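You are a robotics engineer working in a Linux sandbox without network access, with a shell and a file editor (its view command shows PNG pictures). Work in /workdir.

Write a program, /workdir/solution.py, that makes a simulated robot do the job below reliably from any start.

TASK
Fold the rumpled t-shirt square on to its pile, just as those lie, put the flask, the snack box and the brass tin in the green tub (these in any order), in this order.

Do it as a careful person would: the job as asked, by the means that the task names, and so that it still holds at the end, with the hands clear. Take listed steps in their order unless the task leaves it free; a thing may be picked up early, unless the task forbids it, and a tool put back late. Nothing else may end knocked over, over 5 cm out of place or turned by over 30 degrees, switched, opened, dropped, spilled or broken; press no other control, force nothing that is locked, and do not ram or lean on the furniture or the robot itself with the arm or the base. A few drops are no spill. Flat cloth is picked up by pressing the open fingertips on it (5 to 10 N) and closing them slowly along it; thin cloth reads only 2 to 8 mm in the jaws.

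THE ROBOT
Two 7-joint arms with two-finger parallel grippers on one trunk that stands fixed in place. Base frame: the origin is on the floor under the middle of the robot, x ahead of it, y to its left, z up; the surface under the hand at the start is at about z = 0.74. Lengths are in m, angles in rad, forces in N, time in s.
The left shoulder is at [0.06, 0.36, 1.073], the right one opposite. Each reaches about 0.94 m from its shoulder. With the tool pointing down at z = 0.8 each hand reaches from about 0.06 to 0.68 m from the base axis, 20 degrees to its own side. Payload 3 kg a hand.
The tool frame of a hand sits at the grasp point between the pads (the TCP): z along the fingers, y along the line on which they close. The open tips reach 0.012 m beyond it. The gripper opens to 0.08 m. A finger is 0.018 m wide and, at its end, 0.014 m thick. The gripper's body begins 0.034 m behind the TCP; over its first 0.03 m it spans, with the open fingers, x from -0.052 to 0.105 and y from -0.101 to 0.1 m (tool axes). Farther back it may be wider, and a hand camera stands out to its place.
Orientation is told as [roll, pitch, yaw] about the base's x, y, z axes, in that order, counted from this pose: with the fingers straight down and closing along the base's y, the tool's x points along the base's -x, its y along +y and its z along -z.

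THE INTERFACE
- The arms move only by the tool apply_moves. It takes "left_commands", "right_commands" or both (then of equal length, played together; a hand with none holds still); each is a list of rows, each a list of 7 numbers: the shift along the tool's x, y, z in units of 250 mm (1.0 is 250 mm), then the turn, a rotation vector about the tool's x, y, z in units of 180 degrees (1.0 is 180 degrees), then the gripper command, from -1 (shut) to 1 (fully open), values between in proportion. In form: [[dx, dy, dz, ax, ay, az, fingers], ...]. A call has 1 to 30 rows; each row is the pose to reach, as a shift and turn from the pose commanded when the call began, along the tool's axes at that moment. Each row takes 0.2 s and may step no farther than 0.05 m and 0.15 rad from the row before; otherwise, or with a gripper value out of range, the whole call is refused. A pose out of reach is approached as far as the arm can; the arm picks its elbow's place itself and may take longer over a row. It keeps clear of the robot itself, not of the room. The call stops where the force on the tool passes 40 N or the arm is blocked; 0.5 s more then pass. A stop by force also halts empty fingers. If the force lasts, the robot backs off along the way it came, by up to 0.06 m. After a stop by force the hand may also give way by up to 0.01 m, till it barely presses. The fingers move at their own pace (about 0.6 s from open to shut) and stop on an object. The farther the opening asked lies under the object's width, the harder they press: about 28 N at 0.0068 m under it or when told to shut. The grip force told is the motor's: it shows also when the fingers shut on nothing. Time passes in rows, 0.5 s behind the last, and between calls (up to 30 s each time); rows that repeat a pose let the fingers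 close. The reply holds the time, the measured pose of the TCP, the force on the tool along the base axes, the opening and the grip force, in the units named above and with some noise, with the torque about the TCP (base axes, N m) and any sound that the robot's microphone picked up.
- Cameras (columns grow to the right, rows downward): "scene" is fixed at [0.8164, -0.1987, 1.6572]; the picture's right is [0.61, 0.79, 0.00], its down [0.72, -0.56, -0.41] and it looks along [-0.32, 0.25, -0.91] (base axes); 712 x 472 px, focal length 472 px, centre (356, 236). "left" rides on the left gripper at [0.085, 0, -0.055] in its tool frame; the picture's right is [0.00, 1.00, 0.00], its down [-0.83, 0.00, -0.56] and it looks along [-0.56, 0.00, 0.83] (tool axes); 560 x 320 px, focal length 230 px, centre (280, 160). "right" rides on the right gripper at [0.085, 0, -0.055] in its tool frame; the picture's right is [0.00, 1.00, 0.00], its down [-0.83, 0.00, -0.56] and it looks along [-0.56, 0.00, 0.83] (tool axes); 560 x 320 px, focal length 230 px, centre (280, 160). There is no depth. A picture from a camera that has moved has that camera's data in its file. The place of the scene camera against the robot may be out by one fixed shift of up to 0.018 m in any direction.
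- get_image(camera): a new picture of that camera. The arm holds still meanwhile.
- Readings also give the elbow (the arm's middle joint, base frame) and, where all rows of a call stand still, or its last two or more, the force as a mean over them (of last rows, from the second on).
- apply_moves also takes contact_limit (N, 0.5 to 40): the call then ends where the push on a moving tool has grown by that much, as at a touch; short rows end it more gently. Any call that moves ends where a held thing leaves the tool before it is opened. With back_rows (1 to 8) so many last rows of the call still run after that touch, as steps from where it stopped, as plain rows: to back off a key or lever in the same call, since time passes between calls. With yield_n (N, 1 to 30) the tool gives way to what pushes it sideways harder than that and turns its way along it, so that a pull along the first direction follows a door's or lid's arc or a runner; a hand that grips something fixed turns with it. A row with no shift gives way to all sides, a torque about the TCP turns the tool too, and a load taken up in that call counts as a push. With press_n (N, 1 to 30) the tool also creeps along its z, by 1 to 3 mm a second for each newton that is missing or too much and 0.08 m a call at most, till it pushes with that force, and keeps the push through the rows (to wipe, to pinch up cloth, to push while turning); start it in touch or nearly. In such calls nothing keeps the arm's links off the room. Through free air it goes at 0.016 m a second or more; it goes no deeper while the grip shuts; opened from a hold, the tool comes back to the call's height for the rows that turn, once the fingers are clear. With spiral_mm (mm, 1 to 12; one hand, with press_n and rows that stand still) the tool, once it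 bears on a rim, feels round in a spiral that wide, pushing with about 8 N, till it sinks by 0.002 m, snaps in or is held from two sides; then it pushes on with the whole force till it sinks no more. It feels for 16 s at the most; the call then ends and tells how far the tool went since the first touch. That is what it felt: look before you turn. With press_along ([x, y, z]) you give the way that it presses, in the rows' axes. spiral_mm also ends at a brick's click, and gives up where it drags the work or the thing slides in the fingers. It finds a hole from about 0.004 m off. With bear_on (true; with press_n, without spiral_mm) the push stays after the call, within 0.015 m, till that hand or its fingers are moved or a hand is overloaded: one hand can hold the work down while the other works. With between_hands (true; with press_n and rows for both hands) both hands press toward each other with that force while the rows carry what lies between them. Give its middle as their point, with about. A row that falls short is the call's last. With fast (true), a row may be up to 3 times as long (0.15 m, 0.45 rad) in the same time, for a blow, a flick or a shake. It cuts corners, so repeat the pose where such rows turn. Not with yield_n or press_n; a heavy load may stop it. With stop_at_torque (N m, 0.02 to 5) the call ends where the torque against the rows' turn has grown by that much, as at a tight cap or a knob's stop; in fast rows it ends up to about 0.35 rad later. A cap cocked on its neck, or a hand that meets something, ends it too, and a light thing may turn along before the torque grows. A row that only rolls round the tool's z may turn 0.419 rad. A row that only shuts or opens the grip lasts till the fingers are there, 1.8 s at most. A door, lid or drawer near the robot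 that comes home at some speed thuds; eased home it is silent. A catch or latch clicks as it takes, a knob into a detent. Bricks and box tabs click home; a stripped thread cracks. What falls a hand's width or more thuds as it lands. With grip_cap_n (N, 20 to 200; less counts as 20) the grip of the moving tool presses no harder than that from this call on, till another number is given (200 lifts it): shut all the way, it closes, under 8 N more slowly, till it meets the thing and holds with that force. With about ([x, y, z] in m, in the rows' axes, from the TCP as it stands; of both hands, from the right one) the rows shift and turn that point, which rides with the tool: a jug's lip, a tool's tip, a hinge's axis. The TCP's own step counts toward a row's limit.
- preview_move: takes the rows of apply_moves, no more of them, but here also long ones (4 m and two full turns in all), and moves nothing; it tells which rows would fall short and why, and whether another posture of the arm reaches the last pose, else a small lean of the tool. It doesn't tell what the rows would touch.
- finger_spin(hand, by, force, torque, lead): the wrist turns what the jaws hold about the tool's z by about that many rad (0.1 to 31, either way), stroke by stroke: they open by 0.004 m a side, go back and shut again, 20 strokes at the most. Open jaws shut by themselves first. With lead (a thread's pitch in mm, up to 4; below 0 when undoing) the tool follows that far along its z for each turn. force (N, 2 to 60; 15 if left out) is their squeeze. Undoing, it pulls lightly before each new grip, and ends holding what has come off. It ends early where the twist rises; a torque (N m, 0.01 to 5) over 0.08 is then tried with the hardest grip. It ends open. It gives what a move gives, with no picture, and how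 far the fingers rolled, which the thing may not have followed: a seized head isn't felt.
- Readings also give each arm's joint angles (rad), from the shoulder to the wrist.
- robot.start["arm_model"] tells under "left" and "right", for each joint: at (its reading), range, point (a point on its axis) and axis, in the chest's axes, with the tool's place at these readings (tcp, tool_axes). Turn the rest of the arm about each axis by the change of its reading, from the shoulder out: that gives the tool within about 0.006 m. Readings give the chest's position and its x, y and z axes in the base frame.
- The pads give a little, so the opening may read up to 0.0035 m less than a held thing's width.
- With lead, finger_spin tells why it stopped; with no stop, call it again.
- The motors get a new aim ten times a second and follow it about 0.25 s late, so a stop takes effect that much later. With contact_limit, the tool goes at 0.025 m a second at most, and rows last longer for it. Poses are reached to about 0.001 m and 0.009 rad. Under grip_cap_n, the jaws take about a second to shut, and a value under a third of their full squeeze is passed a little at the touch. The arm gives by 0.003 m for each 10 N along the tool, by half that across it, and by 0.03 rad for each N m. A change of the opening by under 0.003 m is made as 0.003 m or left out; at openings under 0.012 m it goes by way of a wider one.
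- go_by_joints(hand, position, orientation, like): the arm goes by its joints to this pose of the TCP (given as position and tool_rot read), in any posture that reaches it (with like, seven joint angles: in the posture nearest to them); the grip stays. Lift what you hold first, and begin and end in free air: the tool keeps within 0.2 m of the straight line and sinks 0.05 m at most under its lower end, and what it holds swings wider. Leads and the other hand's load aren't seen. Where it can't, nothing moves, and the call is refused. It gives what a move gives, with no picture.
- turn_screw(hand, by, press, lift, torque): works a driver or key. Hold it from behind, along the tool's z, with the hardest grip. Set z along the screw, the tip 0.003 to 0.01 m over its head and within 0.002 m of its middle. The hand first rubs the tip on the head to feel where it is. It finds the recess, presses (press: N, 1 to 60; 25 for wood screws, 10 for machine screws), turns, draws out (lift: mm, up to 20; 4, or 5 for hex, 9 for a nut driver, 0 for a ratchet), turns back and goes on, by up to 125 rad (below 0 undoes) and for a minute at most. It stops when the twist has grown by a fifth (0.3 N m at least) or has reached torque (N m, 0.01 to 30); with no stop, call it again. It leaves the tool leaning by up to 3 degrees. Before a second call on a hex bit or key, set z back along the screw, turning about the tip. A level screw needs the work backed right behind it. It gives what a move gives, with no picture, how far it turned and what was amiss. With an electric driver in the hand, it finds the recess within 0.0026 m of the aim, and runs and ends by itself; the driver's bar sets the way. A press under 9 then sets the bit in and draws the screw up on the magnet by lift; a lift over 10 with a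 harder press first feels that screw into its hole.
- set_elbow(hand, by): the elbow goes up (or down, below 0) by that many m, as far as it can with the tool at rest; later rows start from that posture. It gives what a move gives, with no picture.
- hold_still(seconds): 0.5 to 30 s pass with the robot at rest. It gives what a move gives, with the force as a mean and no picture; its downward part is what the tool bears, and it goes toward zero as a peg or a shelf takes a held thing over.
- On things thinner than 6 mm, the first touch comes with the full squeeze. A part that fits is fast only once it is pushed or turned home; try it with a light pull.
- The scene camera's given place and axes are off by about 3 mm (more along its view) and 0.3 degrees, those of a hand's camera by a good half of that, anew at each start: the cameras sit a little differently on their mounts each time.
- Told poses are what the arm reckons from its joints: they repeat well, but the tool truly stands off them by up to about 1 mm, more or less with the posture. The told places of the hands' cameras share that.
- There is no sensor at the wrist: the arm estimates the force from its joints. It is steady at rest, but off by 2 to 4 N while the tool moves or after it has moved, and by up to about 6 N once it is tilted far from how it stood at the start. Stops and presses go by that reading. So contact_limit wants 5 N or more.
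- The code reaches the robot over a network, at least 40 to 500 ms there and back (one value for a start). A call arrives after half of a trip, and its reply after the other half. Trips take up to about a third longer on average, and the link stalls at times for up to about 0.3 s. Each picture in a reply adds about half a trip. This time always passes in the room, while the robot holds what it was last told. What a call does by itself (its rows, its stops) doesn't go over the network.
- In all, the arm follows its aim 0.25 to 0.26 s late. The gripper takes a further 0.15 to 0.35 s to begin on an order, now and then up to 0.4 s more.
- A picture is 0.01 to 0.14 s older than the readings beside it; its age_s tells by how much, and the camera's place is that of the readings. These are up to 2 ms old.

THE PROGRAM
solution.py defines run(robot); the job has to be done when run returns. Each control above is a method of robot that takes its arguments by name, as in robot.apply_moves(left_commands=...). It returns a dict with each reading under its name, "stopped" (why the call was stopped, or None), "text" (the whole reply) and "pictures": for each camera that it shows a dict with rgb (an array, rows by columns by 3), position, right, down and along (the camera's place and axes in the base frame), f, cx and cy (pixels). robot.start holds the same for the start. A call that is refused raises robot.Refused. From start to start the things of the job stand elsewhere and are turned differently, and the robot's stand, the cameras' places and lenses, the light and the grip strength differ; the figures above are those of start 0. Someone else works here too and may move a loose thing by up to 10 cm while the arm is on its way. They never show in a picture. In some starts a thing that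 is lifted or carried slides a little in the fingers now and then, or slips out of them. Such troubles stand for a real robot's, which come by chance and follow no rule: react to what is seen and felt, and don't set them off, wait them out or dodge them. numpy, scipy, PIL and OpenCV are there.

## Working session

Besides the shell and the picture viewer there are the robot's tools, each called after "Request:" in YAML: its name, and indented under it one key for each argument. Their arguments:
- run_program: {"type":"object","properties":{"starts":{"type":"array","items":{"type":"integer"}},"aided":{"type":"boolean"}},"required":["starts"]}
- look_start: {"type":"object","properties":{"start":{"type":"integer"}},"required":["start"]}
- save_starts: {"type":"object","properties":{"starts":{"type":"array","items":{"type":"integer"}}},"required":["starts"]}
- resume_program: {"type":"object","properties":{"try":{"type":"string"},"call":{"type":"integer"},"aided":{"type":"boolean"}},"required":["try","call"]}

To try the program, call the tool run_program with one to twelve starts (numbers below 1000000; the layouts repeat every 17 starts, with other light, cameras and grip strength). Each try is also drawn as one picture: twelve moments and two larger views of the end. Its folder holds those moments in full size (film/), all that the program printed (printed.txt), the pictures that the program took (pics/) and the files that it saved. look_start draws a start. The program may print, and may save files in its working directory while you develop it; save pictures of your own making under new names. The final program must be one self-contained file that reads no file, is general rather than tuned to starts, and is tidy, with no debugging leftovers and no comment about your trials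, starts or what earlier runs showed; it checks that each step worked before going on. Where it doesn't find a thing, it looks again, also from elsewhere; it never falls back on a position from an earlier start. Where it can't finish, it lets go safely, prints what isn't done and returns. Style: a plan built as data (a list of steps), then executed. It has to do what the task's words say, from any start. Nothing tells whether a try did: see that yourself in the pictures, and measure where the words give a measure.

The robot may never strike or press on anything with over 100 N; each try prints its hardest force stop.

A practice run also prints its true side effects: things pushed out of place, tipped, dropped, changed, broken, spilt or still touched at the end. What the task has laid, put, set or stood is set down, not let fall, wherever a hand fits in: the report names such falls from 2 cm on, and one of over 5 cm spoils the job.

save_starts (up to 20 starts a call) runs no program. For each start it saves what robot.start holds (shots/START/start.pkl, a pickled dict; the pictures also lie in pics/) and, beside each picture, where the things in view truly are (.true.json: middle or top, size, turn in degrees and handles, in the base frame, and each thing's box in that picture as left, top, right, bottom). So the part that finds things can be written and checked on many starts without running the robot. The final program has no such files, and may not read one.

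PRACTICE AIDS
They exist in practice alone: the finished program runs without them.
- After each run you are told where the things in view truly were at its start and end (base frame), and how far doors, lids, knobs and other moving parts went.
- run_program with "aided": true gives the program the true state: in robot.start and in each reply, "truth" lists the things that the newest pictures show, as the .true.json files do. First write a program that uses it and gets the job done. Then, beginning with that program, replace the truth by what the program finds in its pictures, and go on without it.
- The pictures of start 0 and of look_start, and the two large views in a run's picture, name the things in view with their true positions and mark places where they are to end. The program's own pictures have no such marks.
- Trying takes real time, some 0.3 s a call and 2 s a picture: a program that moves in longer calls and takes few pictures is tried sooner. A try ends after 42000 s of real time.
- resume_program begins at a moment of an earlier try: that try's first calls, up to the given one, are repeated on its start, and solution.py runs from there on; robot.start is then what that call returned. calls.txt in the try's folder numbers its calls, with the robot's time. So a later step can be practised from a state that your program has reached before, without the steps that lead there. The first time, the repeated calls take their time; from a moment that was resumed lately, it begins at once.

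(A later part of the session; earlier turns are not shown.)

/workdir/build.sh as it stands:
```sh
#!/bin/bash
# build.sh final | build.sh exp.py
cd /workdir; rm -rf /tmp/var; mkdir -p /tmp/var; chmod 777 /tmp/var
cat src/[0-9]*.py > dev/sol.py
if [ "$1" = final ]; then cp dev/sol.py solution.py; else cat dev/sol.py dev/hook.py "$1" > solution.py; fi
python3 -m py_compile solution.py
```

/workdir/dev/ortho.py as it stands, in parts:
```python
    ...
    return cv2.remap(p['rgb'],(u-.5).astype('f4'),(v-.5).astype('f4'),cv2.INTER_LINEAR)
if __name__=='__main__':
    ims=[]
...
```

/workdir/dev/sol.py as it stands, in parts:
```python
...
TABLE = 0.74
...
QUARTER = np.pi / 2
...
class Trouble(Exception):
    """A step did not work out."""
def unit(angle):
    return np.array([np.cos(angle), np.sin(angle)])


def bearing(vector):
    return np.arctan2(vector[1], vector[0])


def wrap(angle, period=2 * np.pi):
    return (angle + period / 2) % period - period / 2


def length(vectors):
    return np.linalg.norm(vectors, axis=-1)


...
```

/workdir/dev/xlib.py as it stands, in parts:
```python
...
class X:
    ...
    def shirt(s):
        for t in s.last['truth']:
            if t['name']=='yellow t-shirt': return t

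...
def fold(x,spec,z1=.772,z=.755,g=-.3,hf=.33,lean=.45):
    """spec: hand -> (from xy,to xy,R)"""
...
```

Request:
run_program:
  starts: [9,10,11,12,13,14,15,16]
  aided: true

```text
start 9: the program ran to its end; ended at 29 s after 13 calls; force stops 0; side effects: none; picture: runs/012_start9/film.png
truly, at the start (base frame, m): yellow t-shirt middle [0.547, -0.424, 0.766], its own corners (two of the hem, then the upper outer ends) [[0.564, -0.432, 0.741], [0.535, -0.371, 0.741], [0.516, -0.334, 0.745], [0.607, -0.503, 0.741]], the middle of its top edge [0.556, -0.309, 0.741], 24% lying open; flask middle [0.546, -0.174, 0.807], turned -6.0 degrees; school basket top [0.416, 0.075, 0.745], turned 171.0 degrees; snack box middle [0.347, -0.253, 0.758], turned 57.0 degrees; brass tin middle [0.644, -0.095, 0.762], turned 102.0 degrees; green tub middle [0.416, 0.075, 0.765], turned 171.0 degrees; folded yellow t-shirt middle [0.491, -0.755, 0.771], turned -89.0 degrees; folded yellow t-shirt middle [0.49, -0.763, 0.75], turned -91.0 degrees
truly, at the end (base frame, m): yellow t-shirt middle [0.547, -0.424, 0.766], its own corners (two of the hem, then the upper outer ends) [[0.564, -0.432, 0.741], [0.535, -0.371, 0.741], [0.516, -0.334, 0.745], [0.607, -0.503, 0.741]], the middle of its top edge [0.556, -0.309, 0.741], 24% lying open; flask middle [0.546, -0.174, 0.807], turned -6.0 degrees; school basket top [0.416, 0.075, 0.745], turned 171.0 degrees; snack box middle [0.347, -0.253, 0.758], turned 57.0 degrees; brass tin middle [0.644, -0.095, 0.762], turned 102.0 degrees; green tub middle [0.416, 0.075, 0.765], turned 171.0 degrees

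start 10: the program ran to its end; ended at 31 s after 13 calls; force stops 0; side effects: none; picture: runs/012_start10/film.png
truly, at the start (base frame, m): yellow t-shirt middle [0.582, -0.363, 0.766], its own corners (two of the hem, then the upper outer ends) [[0.6, -0.369, 0.741], [0.563, -0.313, 0.741], [0.54, -0.277, 0.745], [0.651, -0.434, 0.741]], the middle of its top edge [0.577, -0.248, 0.741], 24% lying open; flask middle [0.431, 0.264, 0.807], turned -178.0 degrees; school basket top [0.584, -0.006, 0.745], turned 21.0 degrees; snack box middle [0.375, -0.066, 0.758], turned -18.0 degrees; brass tin middle [0.862, -0.048, 0.762], turned 168.0 degrees; green tub middle [0.584, -0.006, 0.765], turned 21.0 degrees
truly, at the end (base frame, m): yellow t-shirt middle [0.582, -0.363, 0.766], its own corners (two of the hem, then the upper outer ends) [[0.6, -0.369, 0.741], [0.563, -0.313, 0.741], [0.54, -0.277, 0.745], [0.651, -0.434, 0.741]], the middle of its top edge [0.577, -0.248, 0.741], 24% lying open; flask middle [0.431, 0.264, 0.807], turned -178.0 degrees; school basket top [0.584, -0.006, 0.745], turned 21.0 degrees; snack box middle [0.375, -0.066, 0.758], turned -18.0 degrees; brass tin middle [0.862, -0.048, 0.762], turned 168.0 degrees; folded yellow t-shirt middle [0.541, -0.655, 0.771], turned -89.0 degrees; folded yellow t-shirt middle [0.54, -0.663, 0.75], turned -91.0 degrees; green tub middle [0.584, -0.006, 0.765], turned 21.0 degrees

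start 11: the program ran to its end; ended at 28 s after 13 calls; force stops 0; side effects: none; picture: runs/012_start11/film.png
truly, at the start (base frame, m): yellow t-shirt middle [0.653, -0.319, 0.766], its own corners (two of the hem, then the upper outer ends) [[0.672, -0.32, 0.741], [0.621, -0.276, 0.741], [0.589, -0.249, 0.745], [0.739, -0.367, 0.741]], the middle of its top edge [0.615, -0.21, 0.741], 24% lying open; flask middle [0.411, -0.135, 0.807], turned 118.0 degrees; school basket top [0.604, 0.049, 0.745], turned -84.0 degrees; snack box middle [0.416, -0.008, 0.758], turned 171.0 degrees; brass tin middle [0.834, -0.154, 0.762], turned -19.0 degrees; green tub middle [0.604, 0.049, 0.765], turned -84.0 degrees; folded yellow t-shirt middle [0.591, -0.705, 0.771], turned -89.0 degrees; folded yellow t-shirt middle [0.59, -0.714, 0.75], turned -91.0 degrees
truly, at the end (base frame, m): yellow t-shirt middle [0.653, -0.319, 0.766], its own corners (two of the hem, then the upper outer ends) [[0.672, -0.32, 0.741], [0.621, -0.276, 0.741], [0.589, -0.249, 0.745], [0.739, -0.367, 0.741]], the middle of its top edge [0.615, -0.21, 0.741], 24% lying open; flask middle [0.411, -0.135, 0.807], turned 118.0 degrees; school basket top [0.604, 0.049, 0.745], turned -84.0 degrees; snack box middle [0.416, -0.008, 0.758], turned 171.0 degrees; brass tin middle [0.834, -0.154, 0.762], turned -19.0 degrees; green tub middle [0.604, 0.049, 0.765], turned -84.0 degrees

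start 12: the program ran to its end; ended at 31 s after 13 calls; force stops 0; side effects: none; picture: runs/012_start12/film.png
truly, at the start (base frame, m): yellow t-shirt middle [0.482, -0.397, 0.766], its own corners (two of the hem, then the upper outer ends) [[0.498, -0.408, 0.741], [0.478, -0.344, 0.741], [0.465, -0.304, 0.745], [0.53, -0.484, 0.741]], the middle of its top edge [0.509, -0.285, 0.741], 24% lying open; flask middle [0.326, -0.249, 0.807], turned 26.0 degrees; school basket top [0.435, 0.178, 0.745], turned 36.0 degrees; snack box middle [0.544, -0.064, 0.758], turned 108.0 degrees; brass tin middle [0.364, -0.154, 0.762], turned 177.0 degrees; green tub middle [0.435, 0.178, 0.765], turned 36.0 degrees; folded yellow t-shirt middle [0.491, -0.705, 0.771], turned -89.0 degrees
truly, at the end (base frame, m): yellow t-shirt middle [0.482, -0.397, 0.766], its own corners (two of the hem, then the upper outer ends) [[0.498, -0.408, 0.741], [0.478, -0.344, 0.741], [0.465, -0.304, 0.745], [0.53, -0.484, 0.741]], the middle of its top edge [0.509, -0.285, 0.741], 24% lying open; flask middle [0.326, -0.249, 0.807], turned 26.0 degrees; school basket top [0.435, 0.178, 0.745], turned 36.0 degrees; snack box middle [0.544, -0.064, 0.758], turned 108.0 degrees; brass tin middle [0.364, -0.154, 0.762], turned 177.0 degrees; green tub middle [0.435, 0.178, 0.765], turned 36.0 degrees; folded yellow t-shirt middle [0.491, -0.705, 0.771], turned -89.0 degrees

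start 13: the program ran to its end; ended at 27 s after 13 calls; force stops 0; side effects: none; picture: runs/012_start13/film.png
truly, at the start (base frame, m): yellow t-shirt middle [0.545, -0.273, 0.766], its own corners (two of the hem, then the upper outer ends) [[0.559, -0.285, 0.741], [0.548, -0.219, 0.741], [0.541, -0.178, 0.745], [0.58, -0.365, 0.741]], the middle of its top edge [0.586, -0.165, 0.741], 24% lying open; flask middle [0.521, -0.096, 0.807], turned -171.0 degrees; school basket top [0.504, 0.211, 0.745], turned -28.0 degrees; snack box middle [0.35, -0.061, 0.758], turned 126.0 degrees; brass tin middle [0.695, 0.068, 0.762], turned -139.0 degrees; green tub middle [0.504, 0.211, 0.765], turned -28.0 degrees; folded yellow t-shirt middle [0.491, -0.605, 0.771], turned -89.0 degrees; folded yellow t-shirt middle [0.49, -0.613, 0.75], turned -91.0 degrees
truly, at the end (base frame, m): yellow t-shirt middle [0.545, -0.273, 0.766], its own corners (two of the hem, then the upper outer ends) [[0.559, -0.285, 0.741], [0.548, -0.219, 0.741], [0.541, -0.178, 0.745], [0.58, -0.365, 0.741]], the middle of its top edge [0.586, -0.165, 0.741], 24% lying open; flask middle [0.521, -0.096, 0.807], turned -171.0 degrees; school basket top [0.504, 0.211, 0.745], turned -28.0 degrees; snack box middle [0.35, -0.061, 0.758], turned 126.0 degrees; brass tin middle [0.695, 0.068, 0.762], turned -139.0 degrees; green tub middle [0.504, 0.211, 0.765], turned -28.0 degrees; folded yellow t-shirt middle [0.491, -0.605, 0.771], turned -89.0 degrees; folded yellow t-shirt middle [0.49, -0.613, 0.75], turned -91.0 degrees

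start 14: the program ran to its end; ended at 30 s after 13 calls; force stops 0; side effects: none; picture: runs/012_start14/film.png
truly, at the start (base frame, m): yellow t-shirt middle [0.495, -0.291, 0.766], its own corners (two of the hem, then the upper outer ends) [[0.512, -0.299, 0.741], [0.48, -0.24, 0.741], [0.46, -0.203, 0.745], [0.558, -0.367, 0.741]], the middle of its top edge [0.498, -0.176, 0.741], 24% lying open; flask middle [0.366, 0.088, 0.807], turned -38.0 degrees; school basket top [0.536, 0.027, 0.745], turned -178.0 degrees; snack box middle [0.443, 0.259, 0.758], turned -164.0 degrees; brass tin middle [0.727, 0.161, 0.762], turned -166.0 degrees; green tub middle [0.536, 0.027, 0.765], turned -178.0 degrees
truly, at the end (base frame, m): yellow t-shirt middle [0.495, -0.291, 0.766], its own corners (two of the hem, then the upper outer ends) [[0.512, -0.299, 0.741], [0.48, -0.24, 0.741], [0.46, -0.203, 0.745], [0.558, -0.367, 0.741]], the middle of its top edge [0.498, -0.176, 0.741], 24% lying open; flask middle [0.366, 0.088, 0.807], turned -38.0 degrees; school basket top [0.536, 0.027, 0.745], turned -178.0 degrees; snack box middle [0.443, 0.259, 0.758], turned -164.0 degrees; brass tin middle [0.727, 0.161, 0.762], turned -166.0 degrees; folded yellow t-shirt middle [0.541, -0.605, 0.771], turned -89.0 degrees; folded yellow t-shirt middle [0.54, -0.613, 0.75], turned -91.0 degrees; green tub middle [0.536, 0.027, 0.765], turned -178.0 degrees

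start 15: the program ran to its end; ended at 26 s after 13 calls; force stops 0; side effects: none; picture: runs/012_start15/film.png
truly, at the start (base frame, m): yellow t-shirt middle [0.472, -0.487, 0.766], its own corners (two of the hem, then the upper outer ends) [[0.49, -0.492, 0.741], [0.453, -0.437, 0.741], [0.429, -0.402, 0.745], [0.542, -0.557, 0.741]], the middle of its top edge [0.466, -0.372, 0.741], 24% lying open; flask middle [0.409, 0.043, 0.807], turned 23.0 degrees; school basket top [0.643, -0.147, 0.745], turned -67.0 degrees; snack box middle [0.319, -0.224, 0.758], turned -173.0 degrees; brass tin middle [0.758, 0.016, 0.762], turned 85.0 degrees
truly, at the end (base frame, m): yellow t-shirt middle [0.472, -0.487, 0.766], its own corners (two of the hem, then the upper outer ends) [[0.49, -0.492, 0.741], [0.453, -0.437, 0.741], [0.429, -0.402, 0.745], [0.542, -0.557, 0.741]], the middle of its top edge [0.466, -0.372, 0.741], 24% lying open; flask middle [0.409, 0.043, 0.807], turned 23.0 degrees; school basket top [0.643, -0.147, 0.745], turned -67.0 degrees; snack box middle [0.319, -0.224, 0.758], turned -173.0 degrees; brass tin middle [0.758, 0.016, 0.762], turned 85.0 degrees; green tub middle [0.643, -0.147, 0.765], turned -67.0 degrees

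start 16: the program ran to its end; ended at 30 s after 13 calls; force stops 0; side effects: none; picture: runs/012_start16/film.png
truly, at the start (base frame, m): yellow t-shirt middle [0.568, -0.167, 0.766], its own corners (two of the hem, then the upper outer ends) [[0.582, -0.179, 0.741], [0.569, -0.113, 0.741], [0.56, -0.072, 0.745], [0.606, -0.258, 0.741]], the middle of its top edge [0.605, -0.058, 0.741], 24% lying open; flask middle [0.465, 0.322, 0.807], turned -146.0 degrees; school basket top [0.609, 0.123, 0.745], turned 22.0 degrees; snack box middle [0.414, 0.128, 0.758], turned -132.0 degrees; brass tin middle [0.815, 0.121, 0.762], turned -67.0 degrees; green tub middle [0.609, 0.123, 0.765], turned 22.0 degrees; folded yellow t-shirt middle [0.591, -0.555, 0.771], turned -89.0 degrees
truly, at the end (base frame, m): yellow t-shirt middle [0.568, -0.167, 0.766], its own corners (two of the hem, then the upper outer ends) [[0.582, -0.179, 0.741], [0.569, -0.113, 0.741], [0.56, -0.072, 0.745], [0.606, -0.258, 0.741]], the middle of its top edge [0.605, -0.058, 0.741], 24% lying open; flask middle [0.465, 0.322, 0.807], turned -146.0 degrees; school basket top [0.609, 0.123, 0.745], turned 22.0 degrees; snack box middle [0.414, 0.128, 0.758], turned -132.0 degrees; brass tin middle [0.815, 0.121, 0.762], turned -67.0 degrees; folded yellow t-shirt middle [0.591, -0.555, 0.771], turned -89.0 degrees; folded yellow t-shirt middle [0.59, -0.564, 0.75], turned -91.0 degrees; green tub middle [0.609, 0.123, 0.765], turned 22.0 degrees
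```

```bash
cd /workdir; cat runs/011_start0/log.txt; python3 - <<'E'
import pickle,cv2,numpy as np,glob
rows=[]
for s in (0,5,8,15):
    d=glob.glob(f'runs/01[12]_start{s}')[0]
    rows.append(np.hstack([cv2.resize(pickle.load(open(f'{d}/p00{k}.pkl','rb'))[0]['rgb'][:,:,::-1],None,fx=.75,fy=.75,interpolation=cv2.INTER_AREA) for k in(1,2,3,4)]))
cv2.imwrite('view/a.jpg',np.vstack(rows))
E
```

```text
  choice 1.9 {'right': [3.14, 0.43, -0.0]}
1 t=2.4/5 go_home<begin 5 |l 0.501 0.340 1.030 F1 1 0.9 w80.0 |r 0.500 -0.340 1.029 F0 -1 1.4 w80.0
2 t=8.0/17 take_posture<begin J |r 0.500 -0.340 1.030 F1 -0 -0.8 w80.0
3 t=10.2/23 begin<_logged_begin 8 |r 0.366 -0.550 1.155 F-0 -0 0.8 w80.0
4 PIC p001 right look_down<_run_code<_run_module_as_main
5 t=13.5/31 look_down<_run_code 8 |r 0.685 -0.502 1.154 F-0 1 -0.9 w80.0
6 PIC p002 right look_down<_run_code<_run_module_as_main
  choice 0.5 {'left': [-3.14, 0.43, 0.0]}
7 t=16.8/39 go_home<begin 8 |r 0.500 -0.340 1.030 F2 -0 -0.6 w80.0
8 t=23.0/52 take_posture<begin 24 |l 0.500 0.340 1.029 F1 0 2.3 w80.0
9 t=25.3/57 begin<_logged_begin 8 |l 0.365 0.100 1.154 F1 0 1.3 w80.0
10 PIC p003 left look_down<_run_code<_run_module_as_main
11 t=27.8/64 look_down<_run_code 8 |l 0.686 0.100 1.155 F1 1 1.4 w80.0
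12 PIC p004 left look_down<_run_code<_run_module_as_main
13 t=31.2/70 go_home<_run_code 9 |l 0.501 0.340 1.030 F1 0 0.5 w80.0
```

View /workdir/view/a.jpg

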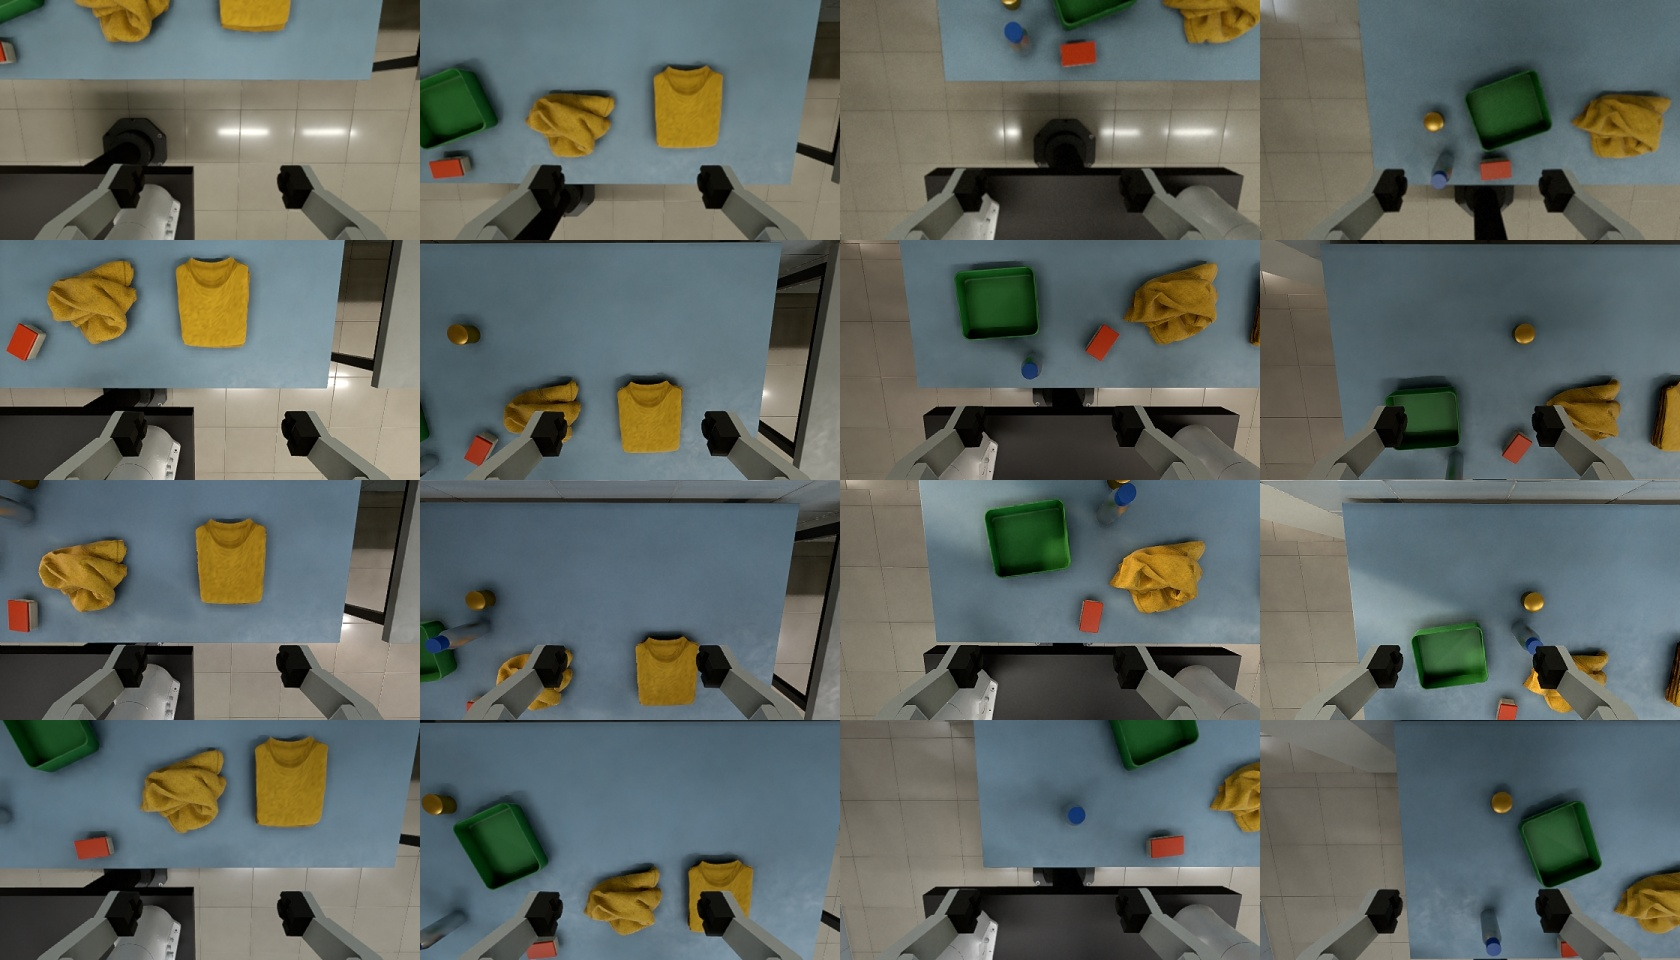

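```bash
cd /workdir; python3 - <<'E'
import pickle,cv2,numpy as np,glob
def proj(p,q):
    P=np.array(q)-p['position']; d=P@p['along']; return p['cx']+p['f']*(P@p['right'])/d,p['cy']+p['f']*(P@p['down'])/d
S={}
for s in range(17):
    d=glob.glob(f'runs/01[12]_start{s}')[0]
    T={t['name']:t for t in pickle.load(open(f'{d}/p004.pkl','rb'))[1]}
    for k in(1,2,3,4):
        p=pickle.load(open(f'{d}/p00{k}.pkl','rb'))[0]; im=cv2.GaussianBlur(p['rgb'],(0,0),.8)
        hsv=cv2.cvtColor(im,cv2.COLOR_RGB2HSV_FULL).astype(float)*[360/256,1/255,1]
        pts={}
        for n,z,r in(('flask',.875,.008),('snack box',.776,.02),('brass tin',.784,.02),('green tub',.745,.06),('folded yellow t-shirt',.782,.07),('yellow t-shirt',.77,.05)):
            c=T[n]['centre']; pts[n]=[(c[0]+r*a*.7,c[1]+r*b*.7,z) for a in(-1,0,1) for b in(-1,0,1)]
        px,py=T['folded yellow t-shirt']['centre'][:2]
        pts['table']=[(px+a,py+b,.74) for a in np.arange(-.22,.45,.05) for b in(-.3,-.2,1.02)]+[(px+.44,py+b,.74) for b in np.arange(-.3,1,.05)]
        pts['floor']=[(px-.27,py+b,.74) for b in np.arange(-.3,1,.05)]+[(px+a,py+1.09,.74) for a in np.arange(-.22,.45,.05)]
        for n,l in pts.items():
            for q in l:
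                u,v=proj(p,q)
                if 40<u<520 and 3<v<205 and hsv[int(v),int(u),2]>25: S.setdefault(n,[]).append([*hsv[int(v),int(u)],*im[int(v),int(u)]])
for n,l in S.items():
    l=np.array(l); 
    if n=='snack box': l[:,0]=(l[:,0]+180)%360-180
    print(n,len(l),'H',np.percentile(l[:,0],[0,1,50,99,100]).round(),'S',np.percentile(l[:,1],[0,1,50,99,100]).round(2),'V',np.percentile(l[:,2],[0,1,50,99,100]).round())
E
```

```text
Traceback (most recent call last):
  File "<stdin>", line 13, in <module>
KeyError: 'folded yellow t-shirt'
```

```bash
cd /workdir; cat > dev/data.py <<'E'
import pickle,cv2,numpy as np,glob
PILE={0:(.641,-.655),6:(.491,-.705),15:(.491,-.755)}
def proj(p,q):
    P=np.array(q)-p['position']; d=P@p['along']; return p['cx']+p['f']*(P@p['right'])/d,p['cy']+p['f']*(P@p['down'])/d
def survey(s):
    d=glob.glob(f'/workdir/runs/01[12]_start{s}')[0]
    L=[pickle.load(open(f'{d}/p00{k}.pkl','rb')) for k in(1,2,3,4)]
    T={t['name']:t for t in L[-1][1]}
    if 'folded yellow t-shirt' not in T: T['folded yellow t-shirt']={'centre':[*PILE[s],.771],'yaw':-89}
    return [l[0] for l in L],T
E
cd dev; python3 - <<'E'
from data import *
S={}
for s in range(17):
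    try: ps,T=survey(s)
    except KeyError: print('nopile',s); continue
    for p in ps:
        im=cv2.GaussianBlur(p['rgb'],(0,0),.8)
        hsv=cv2.cvtColor(im,cv2.COLOR_RGB2HSV_FULL).astype(float)*[360/256,1/255,1]
        pts={}
        for n,z,r in(('flask',.875,.008),('snack box',.776,.02),('brass tin',.784,.02),('green tub',.745,.06),('folded yellow t-shirt',.782,.07),('yellow t-shirt',.77,.05)):
            c=T[n]['centre']; pts[n]=[(c[0]+r*a*.7,c[1]+r*b*.7,z) for a in(-1,0,1) for b in(-1,0,1)]
        px,py=T['folded yellow t-shirt']['centre'][:2]
        pts['table']=[(px+a,py+b,.74) for a in np.arange(-.22,.45,.05) for b in(-.3,-.2,1.02)]+[(px+.44,py+b,.74) for b in np.arange(-.3,1,.05)]
        pts['floor']=[(px-.27,py+b,.74) for b in np.arange(-.3,1,.05)]+[(px+a,py+1.09,.74) for a in np.arange(-.22,.45,.05)]
        for n,l in pts.items():
            for q in l:
                u,v=proj(p,q)
                if 40<u<520 and 3<v<205 and hsv[int(v),int(u),2]>25: S.setdefault(n,[]).append([*hsv[int(v),int(u)],*im[int(v),int(u)]])
for n,l in S.items():
    l=np.array(l); 
    if n=='snack box': l[:,0]=(l[:,0]+180)%360-180
    print(n,len(l),'H',np.percentile(l[:,0],[0,1,50,99,100]).round(),'S',np.percentile(l[:,1],[0,1,50,99,100]).round(2),'V',np.percentile(l[:,2],[0,1,50,99,100]).round())
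E
```

```text
yellow t-shirt 321 H [32. 37. 42. 48. 49.] S [0.62 0.64 0.78 0.96 0.99] V [ 62.  72. 141. 198. 205.]
table 1023 H [ 32. 188. 202. 208. 210.] S [0.02 0.14 0.28 0.39 0.41] V [ 80.  86. 137. 189. 233.]
floor 512 H [  0.   1.  42. 300. 340.] S [0.   0.   0.12 0.27 0.32] V [ 26.  28. 123. 254. 255.]
green tub 245 H [110. 112. 128. 135. 136.] S [0.39 0.4  0.6  0.8  0.84] V [ 31.  46.  78. 119. 124.]
folded yellow t-shirt 171 H [41. 42. 45. 49. 49.] S [0.73 0.74 0.82 0.89 0.91] V [103. 105. 159. 199. 205.]
flask 162 H [215. 215. 218. 222. 224.] S [0.49 0.5  0.8  0.89 0.9 ] V [ 95.  95. 120. 162. 163.]
snack box 218 H [ 8. 10. 11. 14. 14.] S [0.63 0.67 0.83 0.92 0.93] V [119. 122. 155. 195. 197.]
brass tin 215 H [ 37.  38.  41.  50. 180.] S [0.09 0.39 0.85 0.96 0.98] V [ 61.  64. 103. 247. 253.]
```

```bash
cd /workdir
cat > src/2_sight.py <<'E'


# ---------------------------------------------------------------------------------------------
# Finding the table and the rigid things.
# ---------------------------------------------------------------------------------------------

COLOURS = {"yellow": (27, 60, 0.48), "green": (95, 160, 0.3), "red": (-12, 21, 0.52),
           "blue": (211, 240, 0.47), "table": (172, 228, 0.1)}
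ROWS_ABOVE_FINGERS = 210
TABLE_SIZE = np.array([0.72, 1.40])

# sides: length and width; coloured: how far down from the top the colour reaches
Kind = namedtuple("Kind", "colour sides height coloured")
KINDS = {"tub": Kind("green", (0.20, 0.17), 0.05, 0.05),
         "flask": Kind("blue", (0.036, 0.036), 0.135, 0.02),
         "snack box": Kind("red", (0.088, 0.053), 0.036, 0.0),
         "brass tin": Kind("yellow", (0.054, 0.054), 0.044, 0.044),
         "pile": Kind("yellow", (0.229, 0.189), 0.042, 0.042)}

# heading: the direction of the longer side
Box = namedtuple("Box", "centre heading sides")


def colour_mask(picture, colour):
    low, high, saturation = COLOURS[colour]
    smooth = cv2.GaussianBlur(np.ascontiguousarray(picture["rgb"]), (0, 0), 0.7)
    hsv = cv2.cvtColor(smooth, cv2.COLOR_RGB2HSV_FULL)
    hue = (hsv[..., 0] * (360 / 256) - low) % 360
    return (hue <= high - low) & (hsv[..., 1] > 255 * saturation) & (hsv[..., 2] > 14)


def on_plane(picture, pixels, z):
    """Where the pixels' rays meet a level plane."""
    across = (pixels[:, :1] + 0.5 - picture["cx"]) / picture["f"]
    below = (pixels[:, 1:] + 0.5 - picture["cy"]) / picture["f"]
    rays = across * picture["right"] + below * picture["down"] + np.array(picture["along"])
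    eye = np.array(picture["position"])
    return eye[:2] + rays[:, :2] * (z - eye[2]) / np.minimum(rays[:, 2:], -1e-3)


def in_picture(picture, xy, z):
    """Column and row at which the points show."""
    rays = np.concatenate([xy, np.full(xy.shape[:-1] + (1,), z)], axis=-1) - picture["position"]
    scale = picture["f"] / np.maximum(rays @ picture["along"], 1e-3)
    return (picture["cx"] - 0.5 + scale * (rays @ picture["right"]),
            picture["cy"] - 0.5 + scale * (rays @ picture["down"]))


def whole_blobs(picture, colour, rows=ROWS_ABOVE_FINGERS):
    """Outlines of the patches of a colour that the picture's edges do not cut."""
    mask = colour_mask(picture, colour)[:rows].astype(np.uint8)
    mask = cv2.morphologyEx(mask, cv2.MORPH_OPEN, np.ones((3, 3), np.uint8))
    mask = cv2.morphologyEx(mask, cv2.MORPH_CLOSE, np.ones((3, 3), np.uint8))
    outlines = cv2.findContours(mask, cv2.RETR_EXTERNAL, cv2.CHAIN_APPROX_NONE)[0]
    return [outline[:, 0] for outline in outlines if len(outline) > 16 and outline.min() > 0
            and (outline[:, 0].max(axis=0) < np.array(mask.shape[::-1]) - 1).all()]


def top_face(picture, outline, top, depth):
    """The least rectangle round the top of an upright thing whose outline includes its sides."""
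    eye = np.array(picture["position"])
    angles = np.arange(720) * np.pi / 360
    reach = ((on_plane(picture, outline, top) - eye[:2]) @ unit(angles)).max(axis=0)
    reach = np.where(reach > 0, reach, reach * (1 + depth / (eye[2] - top))).reshape(4, -1)
    sides = reach[:2] + reach[2:]
    k = np.argmin(sides.prod(axis=0))
    shift = (reach[:2, k] - reach[2:, k]) / 2
    centre = eye[:2] + shift[0] * unit(angles[k]) + shift[1] * unit(angles[k] + QUARTER)
    heading = angles[k] + QUARTER * (sides[1, k] > sides[0, k])
    return Box(centre, wrap(heading, np.pi), np.sort(sides[:, k])[::-1])


def find_thing(pictures, name, floor=TABLE, rows=ROWS_ABOVE_FINGERS):
    """The best match for a rigid thing in the pictures, or None."""
    kind, matches = KINDS[name], []
    top = floor + kind.height
    for picture in pictures:
        eye = np.array(picture["position"])
        for outline in whole_blobs(picture, kind.colour, rows):
            box = top_face(picture, outline, top, kind.coloured)
            error = np.abs(box.sides / kind.sides - 1).max()
            slant = length(box.centre - eye[:2]) / (eye[2] - top)
            if name == "pile":
                area = cv2.contourArea(on_plane(picture, outline, top).astype(np.float32))
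                error += 3 * max(0, 0.92 - area / box.sides.prod())
            if error < (0.2 if name == "pile" else 0.45) and slant < 1.5:
                matches.append((error + 0.3 * slant, len(matches), box))
    return min(matches)[2] if matches else None


class Map:
    """The table as seen from straight above, put together from pictures."""

    def __init__(self, pictures, low, high, cell, z=TABLE + 0.003):
        self.low, self.cell = np.array(low, float), cell
        self.shape = tuple(np.round((np.array(high) - low) / cell).astype(int))
        self.points = self.low + cell * np.stack(np.indices(self.shape), axis=-1)
        self.seen = np.zeros(self.shape, bool)
        self.views = []
        nearest = np.full(self.shape, np.inf)
        for picture in pictures:
            u, v = in_picture(picture, self.points, z)
            distance = length(self.points - picture["position"][:2])
            better = (distance < nearest) & (v > 0) & (v < ROWS_ABOVE_FINGERS) \
                & (u > 0) & (u < picture["rgb"].shape[1] - 1)
            nearest[better] = distance[better]
            self.seen |= better
            self.views.append((picture, u.astype(np.float32), v.astype(np.float32), better))

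    def layer(self, values_of):
        layer = np.zeros(self.shape, np.float32)
        for picture, u, v, where in self.views:
            layer[where] = cv2.remap(values_of(picture).astype(np.float32), u, v, cv2.INTER_LINEAR)[where]
        return layer

    def coloured(self, colour):
        return self.layer(lambda picture: colour_mask(picture, colour)) > 0.5

    def cells(self, xy):
        return (np.asarray(xy) - self.low) / self.cell

    def sample(self, layer, xy):
        return ndimage.map_coordinates(layer.astype(np.float32), self.cells(xy).T, order=1)

    def filled(self, polygon):
        image = np.zeros(self.shape, np.uint8)
        if len(polygon) > 2:
            corners = np.round(16 * self.cells(polygon)[:, ::-1]).astype(np.int32)
            cv2.fillPoly(image, [corners], 1, shift=4)
        return image.view(bool)


def find_table(pictures):
    """The table's low and high corner, from its near and left edges."""
    plan = Map(pictures, (0.1, -1.2), (0.8, 0.8), 0.005, TABLE)
    top = ndimage.binary_opening(plan.coloured("table"), iterations=3)
    labels, count = ndimage.label(top)
    if not count:
        return None
    top = labels == np.argmax(np.bincount(labels[top]))
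    near = np.percentile(top.argmax(axis=0)[top.any(axis=0)], 30)
    left = top.shape[1] - 1 - np.percentile(top[:, ::-1].argmax(axis=1)[top.any(axis=1)], 40)
    near, left = plan.low + plan.cell * np.array([near, left])
    return np.array([near, left - TABLE_SIZE[1]]), np.array([near + TABLE_SIZE[0], left])
E
./build.sh final; cd dev; python3 - <<'E'
from data import *
from sol import *
N={'tub':'green tub','flask':'flask','snack box':'snack box','brass tin':'brass tin','pile':'folded yellow t-shirt'}
for s in range(17):
    ps,T=survey(s); o=[]
    for n,tn in N.items():
        b=find_thing(ps,n)
        if b is None: o.append(n+' NONE'); continue
        c=T[tn]['centre']
        if n=='pile' and c[2]<.76: c=[c[0]+.001,c[1]+.008]
        e=(b.centre-c[:2])*1000
        o.append('%s %3.0f %3.0f'%(n[:4],*e)+(' a%2.0f'%np.degrees(wrap(b.heading-np.radians(T[tn]['yaw']+90),np.pi)) if n in('tub','snack box','pile') else '')+' (%.0f %.0f)'%tuple(b.sides*1000))
    lo,hi=find_table(ps)
    print(s,' | '.join(o),'near %.3f left %.3f'%(lo[0]-c[0],hi[1]-c[1]))
E
```

```text
0 tub  -1  -3 a 0 (202 180) | flas  -1  -2 (32 32) | snac  -1  -2 a-1 (87 55) | bras  -1  -3 (46 44) | pile   4  -3 a 0 (215 170) near -0.241 left 1.045
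1 tub   6   0 a-1 (201 169) | flas   5  -0 (35 33) | snack box NONE | bras   5  -4 (47 46) | pile NONE near -0.448 left 0.436
2 tub  -3   1 a 1 (197 169) | flas  -2  -1 (32 32) | snac   0   3 a-1 (85 51) | bras  -2  -2 (45 44) | pile  -6   1 a 3 (217 173) near -0.241 left 1.050
3 tub NONE | flas   2   0 (36 33) | snac   4  -2 a-0 (89 52) | bras   2  -3 (46 45) | pile NONE near -0.449 left 0.496
4 tub   0   0 a 1 (201 171) | flas   0   2 (33 32) | snac  -1   2 a 0 (86 52) | bras   3   2 (46 42) | pile   2   3 a 3 (211 175) near -0.241 left 1.051
5 tub  -3  -1 a 0 (201 172) | flas  -3   0 (33 29) | snac  -1   4 a 0 (86 53) | bras  -1   2 (47 47) | pile  -7  -2 a 1 (216 181) near -0.241 left 1.050
6 tub NONE | flas  -1  -2 (33 33) | snac  -0  -3 a-1 (88 53) | bras   1  -7 (47 45) | pile NONE near -0.531 left 0.356
7 tub   1  -2 a 0 (201 171) | flas   0   1 (36 33) | snac   2  -4 a 0 (82 52) | bras  -1  -5 (43 42) | pile  -4   0 a 2 (212 168) near -0.221 left 1.050
8 tub  -0  -0 a 0 (202 172) | flas  -1   1 (33 32) | snac   1   2 a-0 (87 53) | bras  -2  -0 (46 43) | pile  -1  -0 a 2 (213 177) near -0.221 left 1.050
9 tub   0  -2 a-1 (201 172) | flas   1  -1 (34 33) | snac   2  -4 a 0 (85 51) | bras   0  -3 (45 44) | pile  -5  -2 a 3 (214 161) near -0.241 left 1.050
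10 tub NONE | flas   0  -2 (35 34) | snac   2   4 a 0 (86 52) | bras  -0   0 (45 40) | pile NONE near -0.557 left 0.443
11 tub NONE | flas   0  -0 (33 31) | snac   1   1 a-1 (87 55) | bras   0   1 (44 44) | pile NONE near -0.479 left 0.499
12 tub   1   1 a-0 (201 171) | flas  -2   4 (33 31) | snac   0   4 a 0 (87 53) | bras  -0   1 (46 45) | pile  -9   5 a 1 (214 167) near -0.241 left 1.050
13 tub  -0   3 a 0 (199 171) | flas   0   1 (34 34) | snac   1   2 a 0 (87 52) | bras  -1   1 (49 48) | pile  -4   1 a 1 (216 177) near -0.241 left 1.055
14 tub   1  -1 a 0 (201 171) | flas  -1   0 (34 32) | snac   0  -1 a 0 (86 52) | bras   2   1 (48 46) | pile NONE near -0.427 left 0.284
15 tub NONE | flas   2   2 (36 34) | snac   1  -1 a 0 (88 52) | bras   3   1 (49 49) | pile  -3  -3 a 0 (217 167) near -0.236 left 1.055
16 tub NONE | flas   2   0 (34 34) | snac   2  -0 a 0 (87 52) | bras   2  -1 (49 48) | pile NONE near -0.465 left 0.374
```

```bash
cd /workdir; sed -i 's/"pile": Kind("yellow", (0.229, 0.189), 0.042, 0.042)/"pile": Kind("yellow", (0.216, 0.178), 0.042, 0.03)/; s/"flask": Kind("blue", (0.036, 0.036)/"flask": Kind("blue", (0.034, 0.034)/; s/"brass tin": Kind("yellow", (0.054, 0.054), 0.044, 0.044)/"brass tin": Kind("yellow", (0.048, 0.047), 0.044, 0.04)/' src/2_sight.py
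cat > src/3_shirt.py <<'E'


# ---------------------------------------------------------------------------------------------
# Seeing the shirt. Its pattern is given as (across, down) from the middle of the neck's edge.
# ---------------------------------------------------------------------------------------------

HALF_PATTERN = np.array([[0.048, -0.01], [0.13, 0.028], [0.25, 0.085], [0.197, 0.175],
                         [0.157, 0.16], [0.156, 0.41]])
PATTERN = np.vstack([[[0, 0]], HALF_PATTERN, HALF_PATTERN[::-1] * [-1, 1]])
PATTERN_MIDDLE = np.array([0.0, 0.19])
SLEEVE, HEM = HALF_PATTERN[2], HALF_PATTERN[5]
SHIRT_LENGTH = HEM[1]


def cut(polygon, normal, offset):
    """The part of a polygon on the side of a line that the normal points away from."""
    beyond = polygon @ normal - offset
    kept = []
    for k in range(len(polygon)):
        if (beyond[k - 1] <= 0) != (beyond[k] <= 0):
            kept.append(polygon[k] + (polygon[k - 1] - polygon[k]) * beyond[k] / (beyond[k] - beyond[k - 1]))
        if beyond[k] <= 0:
            kept.append(polygon[k])
    return np.array(kept).reshape(-1, 2)


class Lie:
    """The pattern laid on the table, with at most one straight crease."""

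    def __init__(self, values):
        self.values = np.array(values, float)
        self.middle, self.heading = self.values[:2], self.values[2]
        self.normal = unit(self.values[3])
        self.offset = self.values[4] + self.normal @ self.middle
        self.axes = np.array([unit(self.heading - QUARTER), unit(self.heading)])
        self.match = 0.0

    def spread(self, points):
        """Where points of the pattern would lie without the crease."""
        return self.middle + (np.asarray(points) - PATTERN_MIDDLE) @ self.axes

    def beyond(self, xy):
        return xy @ self.normal - self.offset

    def place(self, points):
        xy = self.spread(points)
        return xy - 2 * np.maximum(0, self.beyond(xy))[..., None] * self.normal

    def layers(self, plan):
        outline = self.spread(PATTERN)
        flap = cut(outline, -self.normal, -self.offset)
        flap = flap - 2 * self.beyond(flap)[:, None] * self.normal
        return plan.filled(cut(outline, self.normal, self.offset)), plan.filled(flap)

    def compare(self, plan, cloth):
        body, flap = self.layers(plan)
        both = body | flap
        self.match = np.count_nonzero(both & cloth) / max(1, np.count_nonzero(both | cloth))
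        return self


class Sight:
    """What the cameras show of the shirt."""

    def __init__(self, pictures, low, high, leave_out, z=TABLE + 0.003):
        self.fine, self.coarse = (Map(pictures, low, high, cell, z) for cell in (0.002, 0.004))
        self.cloth, self.coarse_cloth = (self.largest(plan, leave_out) for plan in (self.fine, self.coarse))
        self.points = self.fine.points[self.cloth]
        self.area = len(self.points) * self.fine.cell ** 2
        self.whole = not (ndimage.binary_dilation(self.cloth, iterations=2) & ~self.fine.seen).any()

    @staticmethod
    def largest(plan, leave_out):
        cloth = plan.coloured("yellow")
        for polygon in leave_out:
            cloth &= ~plan.filled(polygon)
        labels, count = ndimage.label(ndimage.binary_closing(ndimage.binary_opening(cloth)))
        if not count:
            return labels > 0
        return ndimage.binary_fill_holes(labels == np.argmax(np.bincount(labels[labels > 0])))

    def outline(self):
        found = cv2.findContours(self.cloth.astype(np.uint8), cv2.RETR_EXTERNAL, cv2.CHAIN_APPROX_NONE)[0]
        return self.fine.low + self.fine.cell * max(found, key=len)[:, 0, ::-1]

    def creases(self):
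        """The longest straight stretches of the hull, as (direction of the normal, a point)."""
        hull = cv2.convexHull(self.outline().astype(np.float32))
        hull = cv2.approxPolyDP(hull, 0.012, True)[:, 0].astype(float)
        lines = []
        for start, end in zip(hull, np.roll(hull, -1, axis=0)):
            normal = bearing(end - start) + QUARTER
            normal += np.pi * (unit(normal) @ (start - hull.mean(axis=0)) < 0)
            lines.append((length(end - start), normal, (start + end) / 2))
        return [line[1:] for line in sorted(lines, key=lambda line: -line[0])[:4]]

    def guesses(self, normal, point):
        """For each heading, the place where the pattern best fits the cloth and its mirror image."""
        count, cell = 128, 0.008
        origin = (self.points.mean(axis=0) + point) / 2 - count * cell / 2
        grid = origin + cell * np.stack(np.indices((count, count)), axis=-1).reshape(-1, 2)
        mirrored = grid - 2 * np.maximum(0, (grid - point) @ unit(normal))[:, None] * unit(normal)
        target = np.fft.rfft2(self.fine.sample(self.cloth, mirrored).reshape(count, count))
        for heading in np.arange(48) * np.pi / 24:
            outline = Lie([0, 0, heading, 0, 0]).spread(PATTERN) / cell + count // 2
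            stamp = cv2.fillPoly(np.zeros((count, count), np.uint8), [np.int32(np.round(outline[:, ::-1]))], 1)
            overlap = np.fft.irfft2(target * np.conj(np.fft.rfft2(np.fft.ifftshift(stamp))))
            middle = origin + cell * np.argwhere(overlap > overlap.max() - 4).mean(axis=0)
            yield Lie([*middle, heading, normal, (point - middle) @ unit(normal)])

    def refined(self, lie, free, sizes):
        """Pattern search on the first `free` values."""
        scale = np.array([1, 1, 4, 4, 1.0])
        for size in sizes:
            for _ in range(12):
                before = lie
                for k, sign in itertools.product(range(free), (1, -1)):
                    values = lie.values + sign * size * scale * np.eye(5)[k]
                    values[4] -= (values[:2] - lie.middle) @ lie.normal
                    trial = Lie(values).compare(self.coarse, self.coarse_cloth)
                    lie = trial if trial.match > lie.match else lie
                if lie is before:
                    break
        return lie

    def best_of(self, guesses, keep, free):
        guesses = [lie.compare(self.coarse, self.coarse_cloth) for lie in guesses]
        guesses = sorted(guesses, key=lambda lie: -lie.match)[:keep]
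        rough = sorted((self.refined(lie, free, (0.016, 0.008)) for lie in guesses), key=lambda lie: -lie.match)
        return max((self.refined(lie, free, (0.004, 0.002, 0.001)) for lie in rough[:3]),
                   key=lambda lie: lie.match)

    def fit(self):
        """The best flat lie and the best lie with one crease."""
        middle = self.points.mean(axis=0)
        flat = self.best_of([Lie([*middle, heading, 0, 1]) for heading in np.arange(24) * np.pi / 12], 4, 3)
        creased = [lie for crease in self.creases() for lie in self.guesses(*crease)]
        return flat, self.best_of(creased, 12, 5)

    def foothold(self, target, closing, along=0.044, across=0.016):
        """The point nearest to the target at which both fingertips stand on the cloth."""
        corners = np.array([[1, 1], [1, -1], [-1, -1], [-1, 1]]) * [along / 2, across / 2]
        corners = corners @ np.array([unit(closing), unit(closing + QUARTER)]) / self.fine.cell
        kernel = cv2.fillPoly(np.zeros((41, 41), np.uint8), [np.int32(np.round(corners[:, ::-1] + 20))], 1)
        room = self.fine.points[cv2.erode(self.cloth.astype(np.uint8), kernel) > 0]
        if not len(room):
            raise Trouble("no cloth to pinch")
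        return room[np.argmin(length(room - target))]

    def tips(self):
        """Corners that stick out of the outline, most prominent first, with their directions."""
        outline = self.outline()
        hull = cv2.convexHull(outline.astype(np.float32))[:, 0].astype(float)
        rated = []
        for point in hull:
            around = self.points[length(self.points - point) < 0.07]
            rated.append((len(around), point, bearing(point - around.mean(axis=0))))
        tips = []
        for _, point, direction in sorted(rated, key=lambda entry: entry[0]):
            if all(length(point - other) > 0.05 for other, _ in tips):
                tips.append((point, direction))
        return tips
E
./build.sh final; cd dev; cat > fitview.py <<'E'
import pickle,glob,time,sys
from sol import *
def draw(s,lies,tag,x0,x1,y0,y1):
    im=np.stack([s.fine.layer(lambda p:p['rgb'][...,k]) for k in(2,1,0)],-1).astype(np.uint8)
    for lie,col in lies:
        for m in lie.layers(s.fine): cv2.drawContours(im,cv2.findContours(m.astype(np.uint8),cv2.RETR_EXTERNAL,cv2.CHAIN_APPROX_NONE)[0],-1,col)
    for k,(p,d) in enumerate(s.tips()[:2]): cv2.circle(im,tuple(int(v) for v in s.fine.cells(p)[::-1]),4-2*k,(255,255,255))
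    im=im[::-1,::-1].copy(); cv2.putText(im,tag,(2,im.shape[0]-4),0,.38,(255,255,255)); return im
def sheet(ims,cols,out):
    while len(ims)%cols: ims.append(ims[0]*0)
    cv2.imwrite(out,np.vstack([np.hstack(ims[i:i+cols]) for i in range(0,len(ims),cols)]))
if __name__=='__main__':
    ims=[]
    for f in sorted(glob.glob('../runs/007_start*/p0[34]_laid*.pkl'))+['../runs/005_start90/p04_laid_right.pkl','../runs/011_start5/p001.pkl']:
        p,T=pickle.load(open(f,'rb')); t=time.time()
        s=Sight([p],(.28,-.44),(.8,.12),[]); a,b=s.fit()
        print(f,'%.3f %.3f area %.3f %.1fs'%(a.match,b.match,s.area,time.time()-t))
        ims.append(draw(s,[(b,(0,0,255))]+([(a,(0,255,0))] if a.match>.8 else []),'%.2f %.2f'%(a.match,b.match),0,0,0,0))
    sheet(ims,5,'../view/a.png')
E
python3 fitview.py
```

```text
../runs/007_start22/p03_laid1_right.pkl 0.645 0.937 area 0.086 0.2s
../runs/007_start22/p04_laid2_right.pkl 0.648 0.823 area 0.076 0.2s
../runs/007_start39/p03_laid1_right.pkl 0.670 0.942 area 0.098 0.3s
../runs/007_start39/p04_laid2_right.pkl 0.800 0.840 area 0.115 0.3s
../runs/007_start5/p03_laid1_right.pkl 0.756 0.791 area 0.104 0.3s
../runs/007_start5/p04_laid2_right.pkl 0.679 0.931 area 0.098 0.3s
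../runs/007_start56/p03_laid1_right.pkl 0.732 0.936 area 0.105 0.3s
../runs/007_start56/p04_laid2_right.pkl 0.862 0.913 area 0.123 0.3s
../runs/005_start90/p04_laid_right.pkl 0.268 0.473 area 0.033 0.3s
../runs/011_start5/p001.pkl 0.387 0.579 area 0.036 0.3s
```

View /workdir/view/a.png

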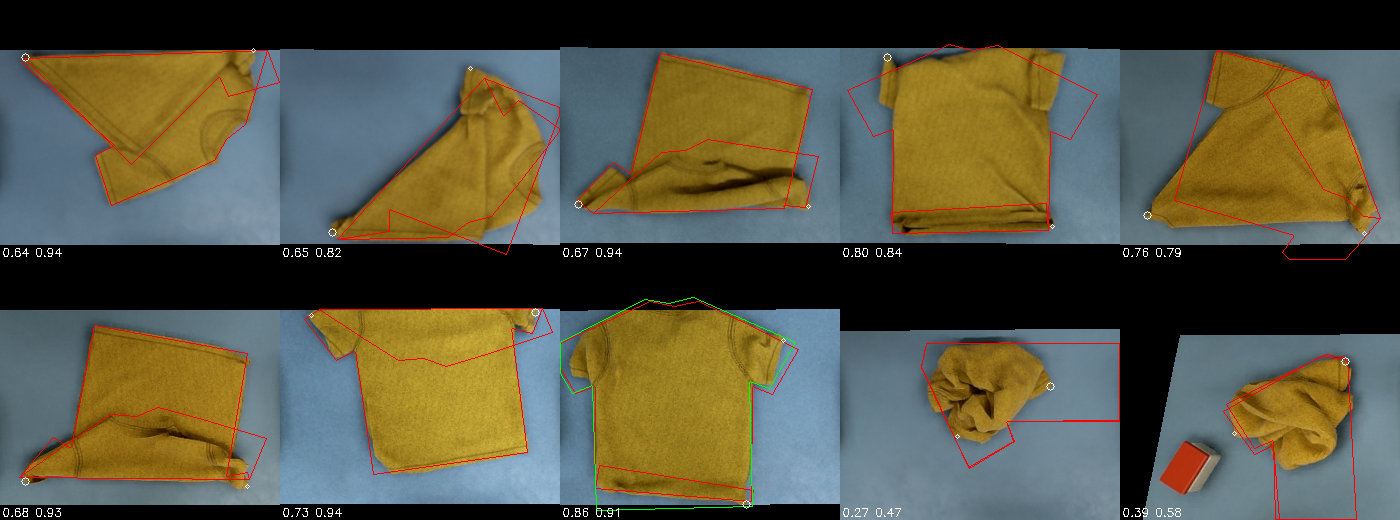

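```bash
cd /workdir; python3 - <<'E'
s=open('src/3_shirt.py').read()
s=s.replace("for lie in rough[:3]),","for lie in rough[:5]),").replace("self.best_of(creased, 12, 5)","self.best_of(creased, 48, 5)")
open('src/3_shirt.py','w').write(s)
E
./build.sh final; cd dev; sed -i 's/(.28,-.44),(.8,.12)/(.2,-.44),(.86,.16)/' fitview.py; python3 fitview.py; python3 - <<'E'
from fitview import *
p,T=pickle.load(open('../runs/007_start5/p03_laid1_right.pkl','rb'))
s=Sight([p],(.2,-.44),(.86,.16),[]); print(s.creases())
E
```

```text
../runs/007_start22/p03_laid1_right.pkl 0.607 0.936 area 0.086 0.7s
../runs/007_start22/p04_laid2_right.pkl 0.575 0.824 area 0.076 0.7s
../runs/007_start39/p03_laid1_right.pkl 0.653 0.945 area 0.098 0.7s
../runs/007_start39/p04_laid2_right.pkl 0.800 0.844 area 0.115 0.6s
../runs/007_start5/p03_laid1_right.pkl 0.710 0.882 area 0.104 0.6s
../runs/007_start5/p04_laid2_right.pkl 0.663 0.931 area 0.098 0.6s
../runs/007_start56/p03_laid1_right.pkl 0.729 0.936 area 0.105 0.7s
../runs/007_start56/p04_laid2_right.pkl 0.855 0.909 area 0.123 0.6s
../runs/005_start90/p04_laid_right.pkl 0.250 0.473 area 0.033 0.6s
../runs/011_start5/p001.pkl 0.309 0.579 area 0.036 0.6s
[(np.float64(3.1154205675522064), array([ 0.339, -0.177])), (np.float64(7.448349659399452), array([ 0.531, -0.004])), (np.float64(5.065008574118842), array([ 0.50700001, -0.34799999])), (np.float64(6.017675727395623), array([ 0.66300002, -0.18799999]))]
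```

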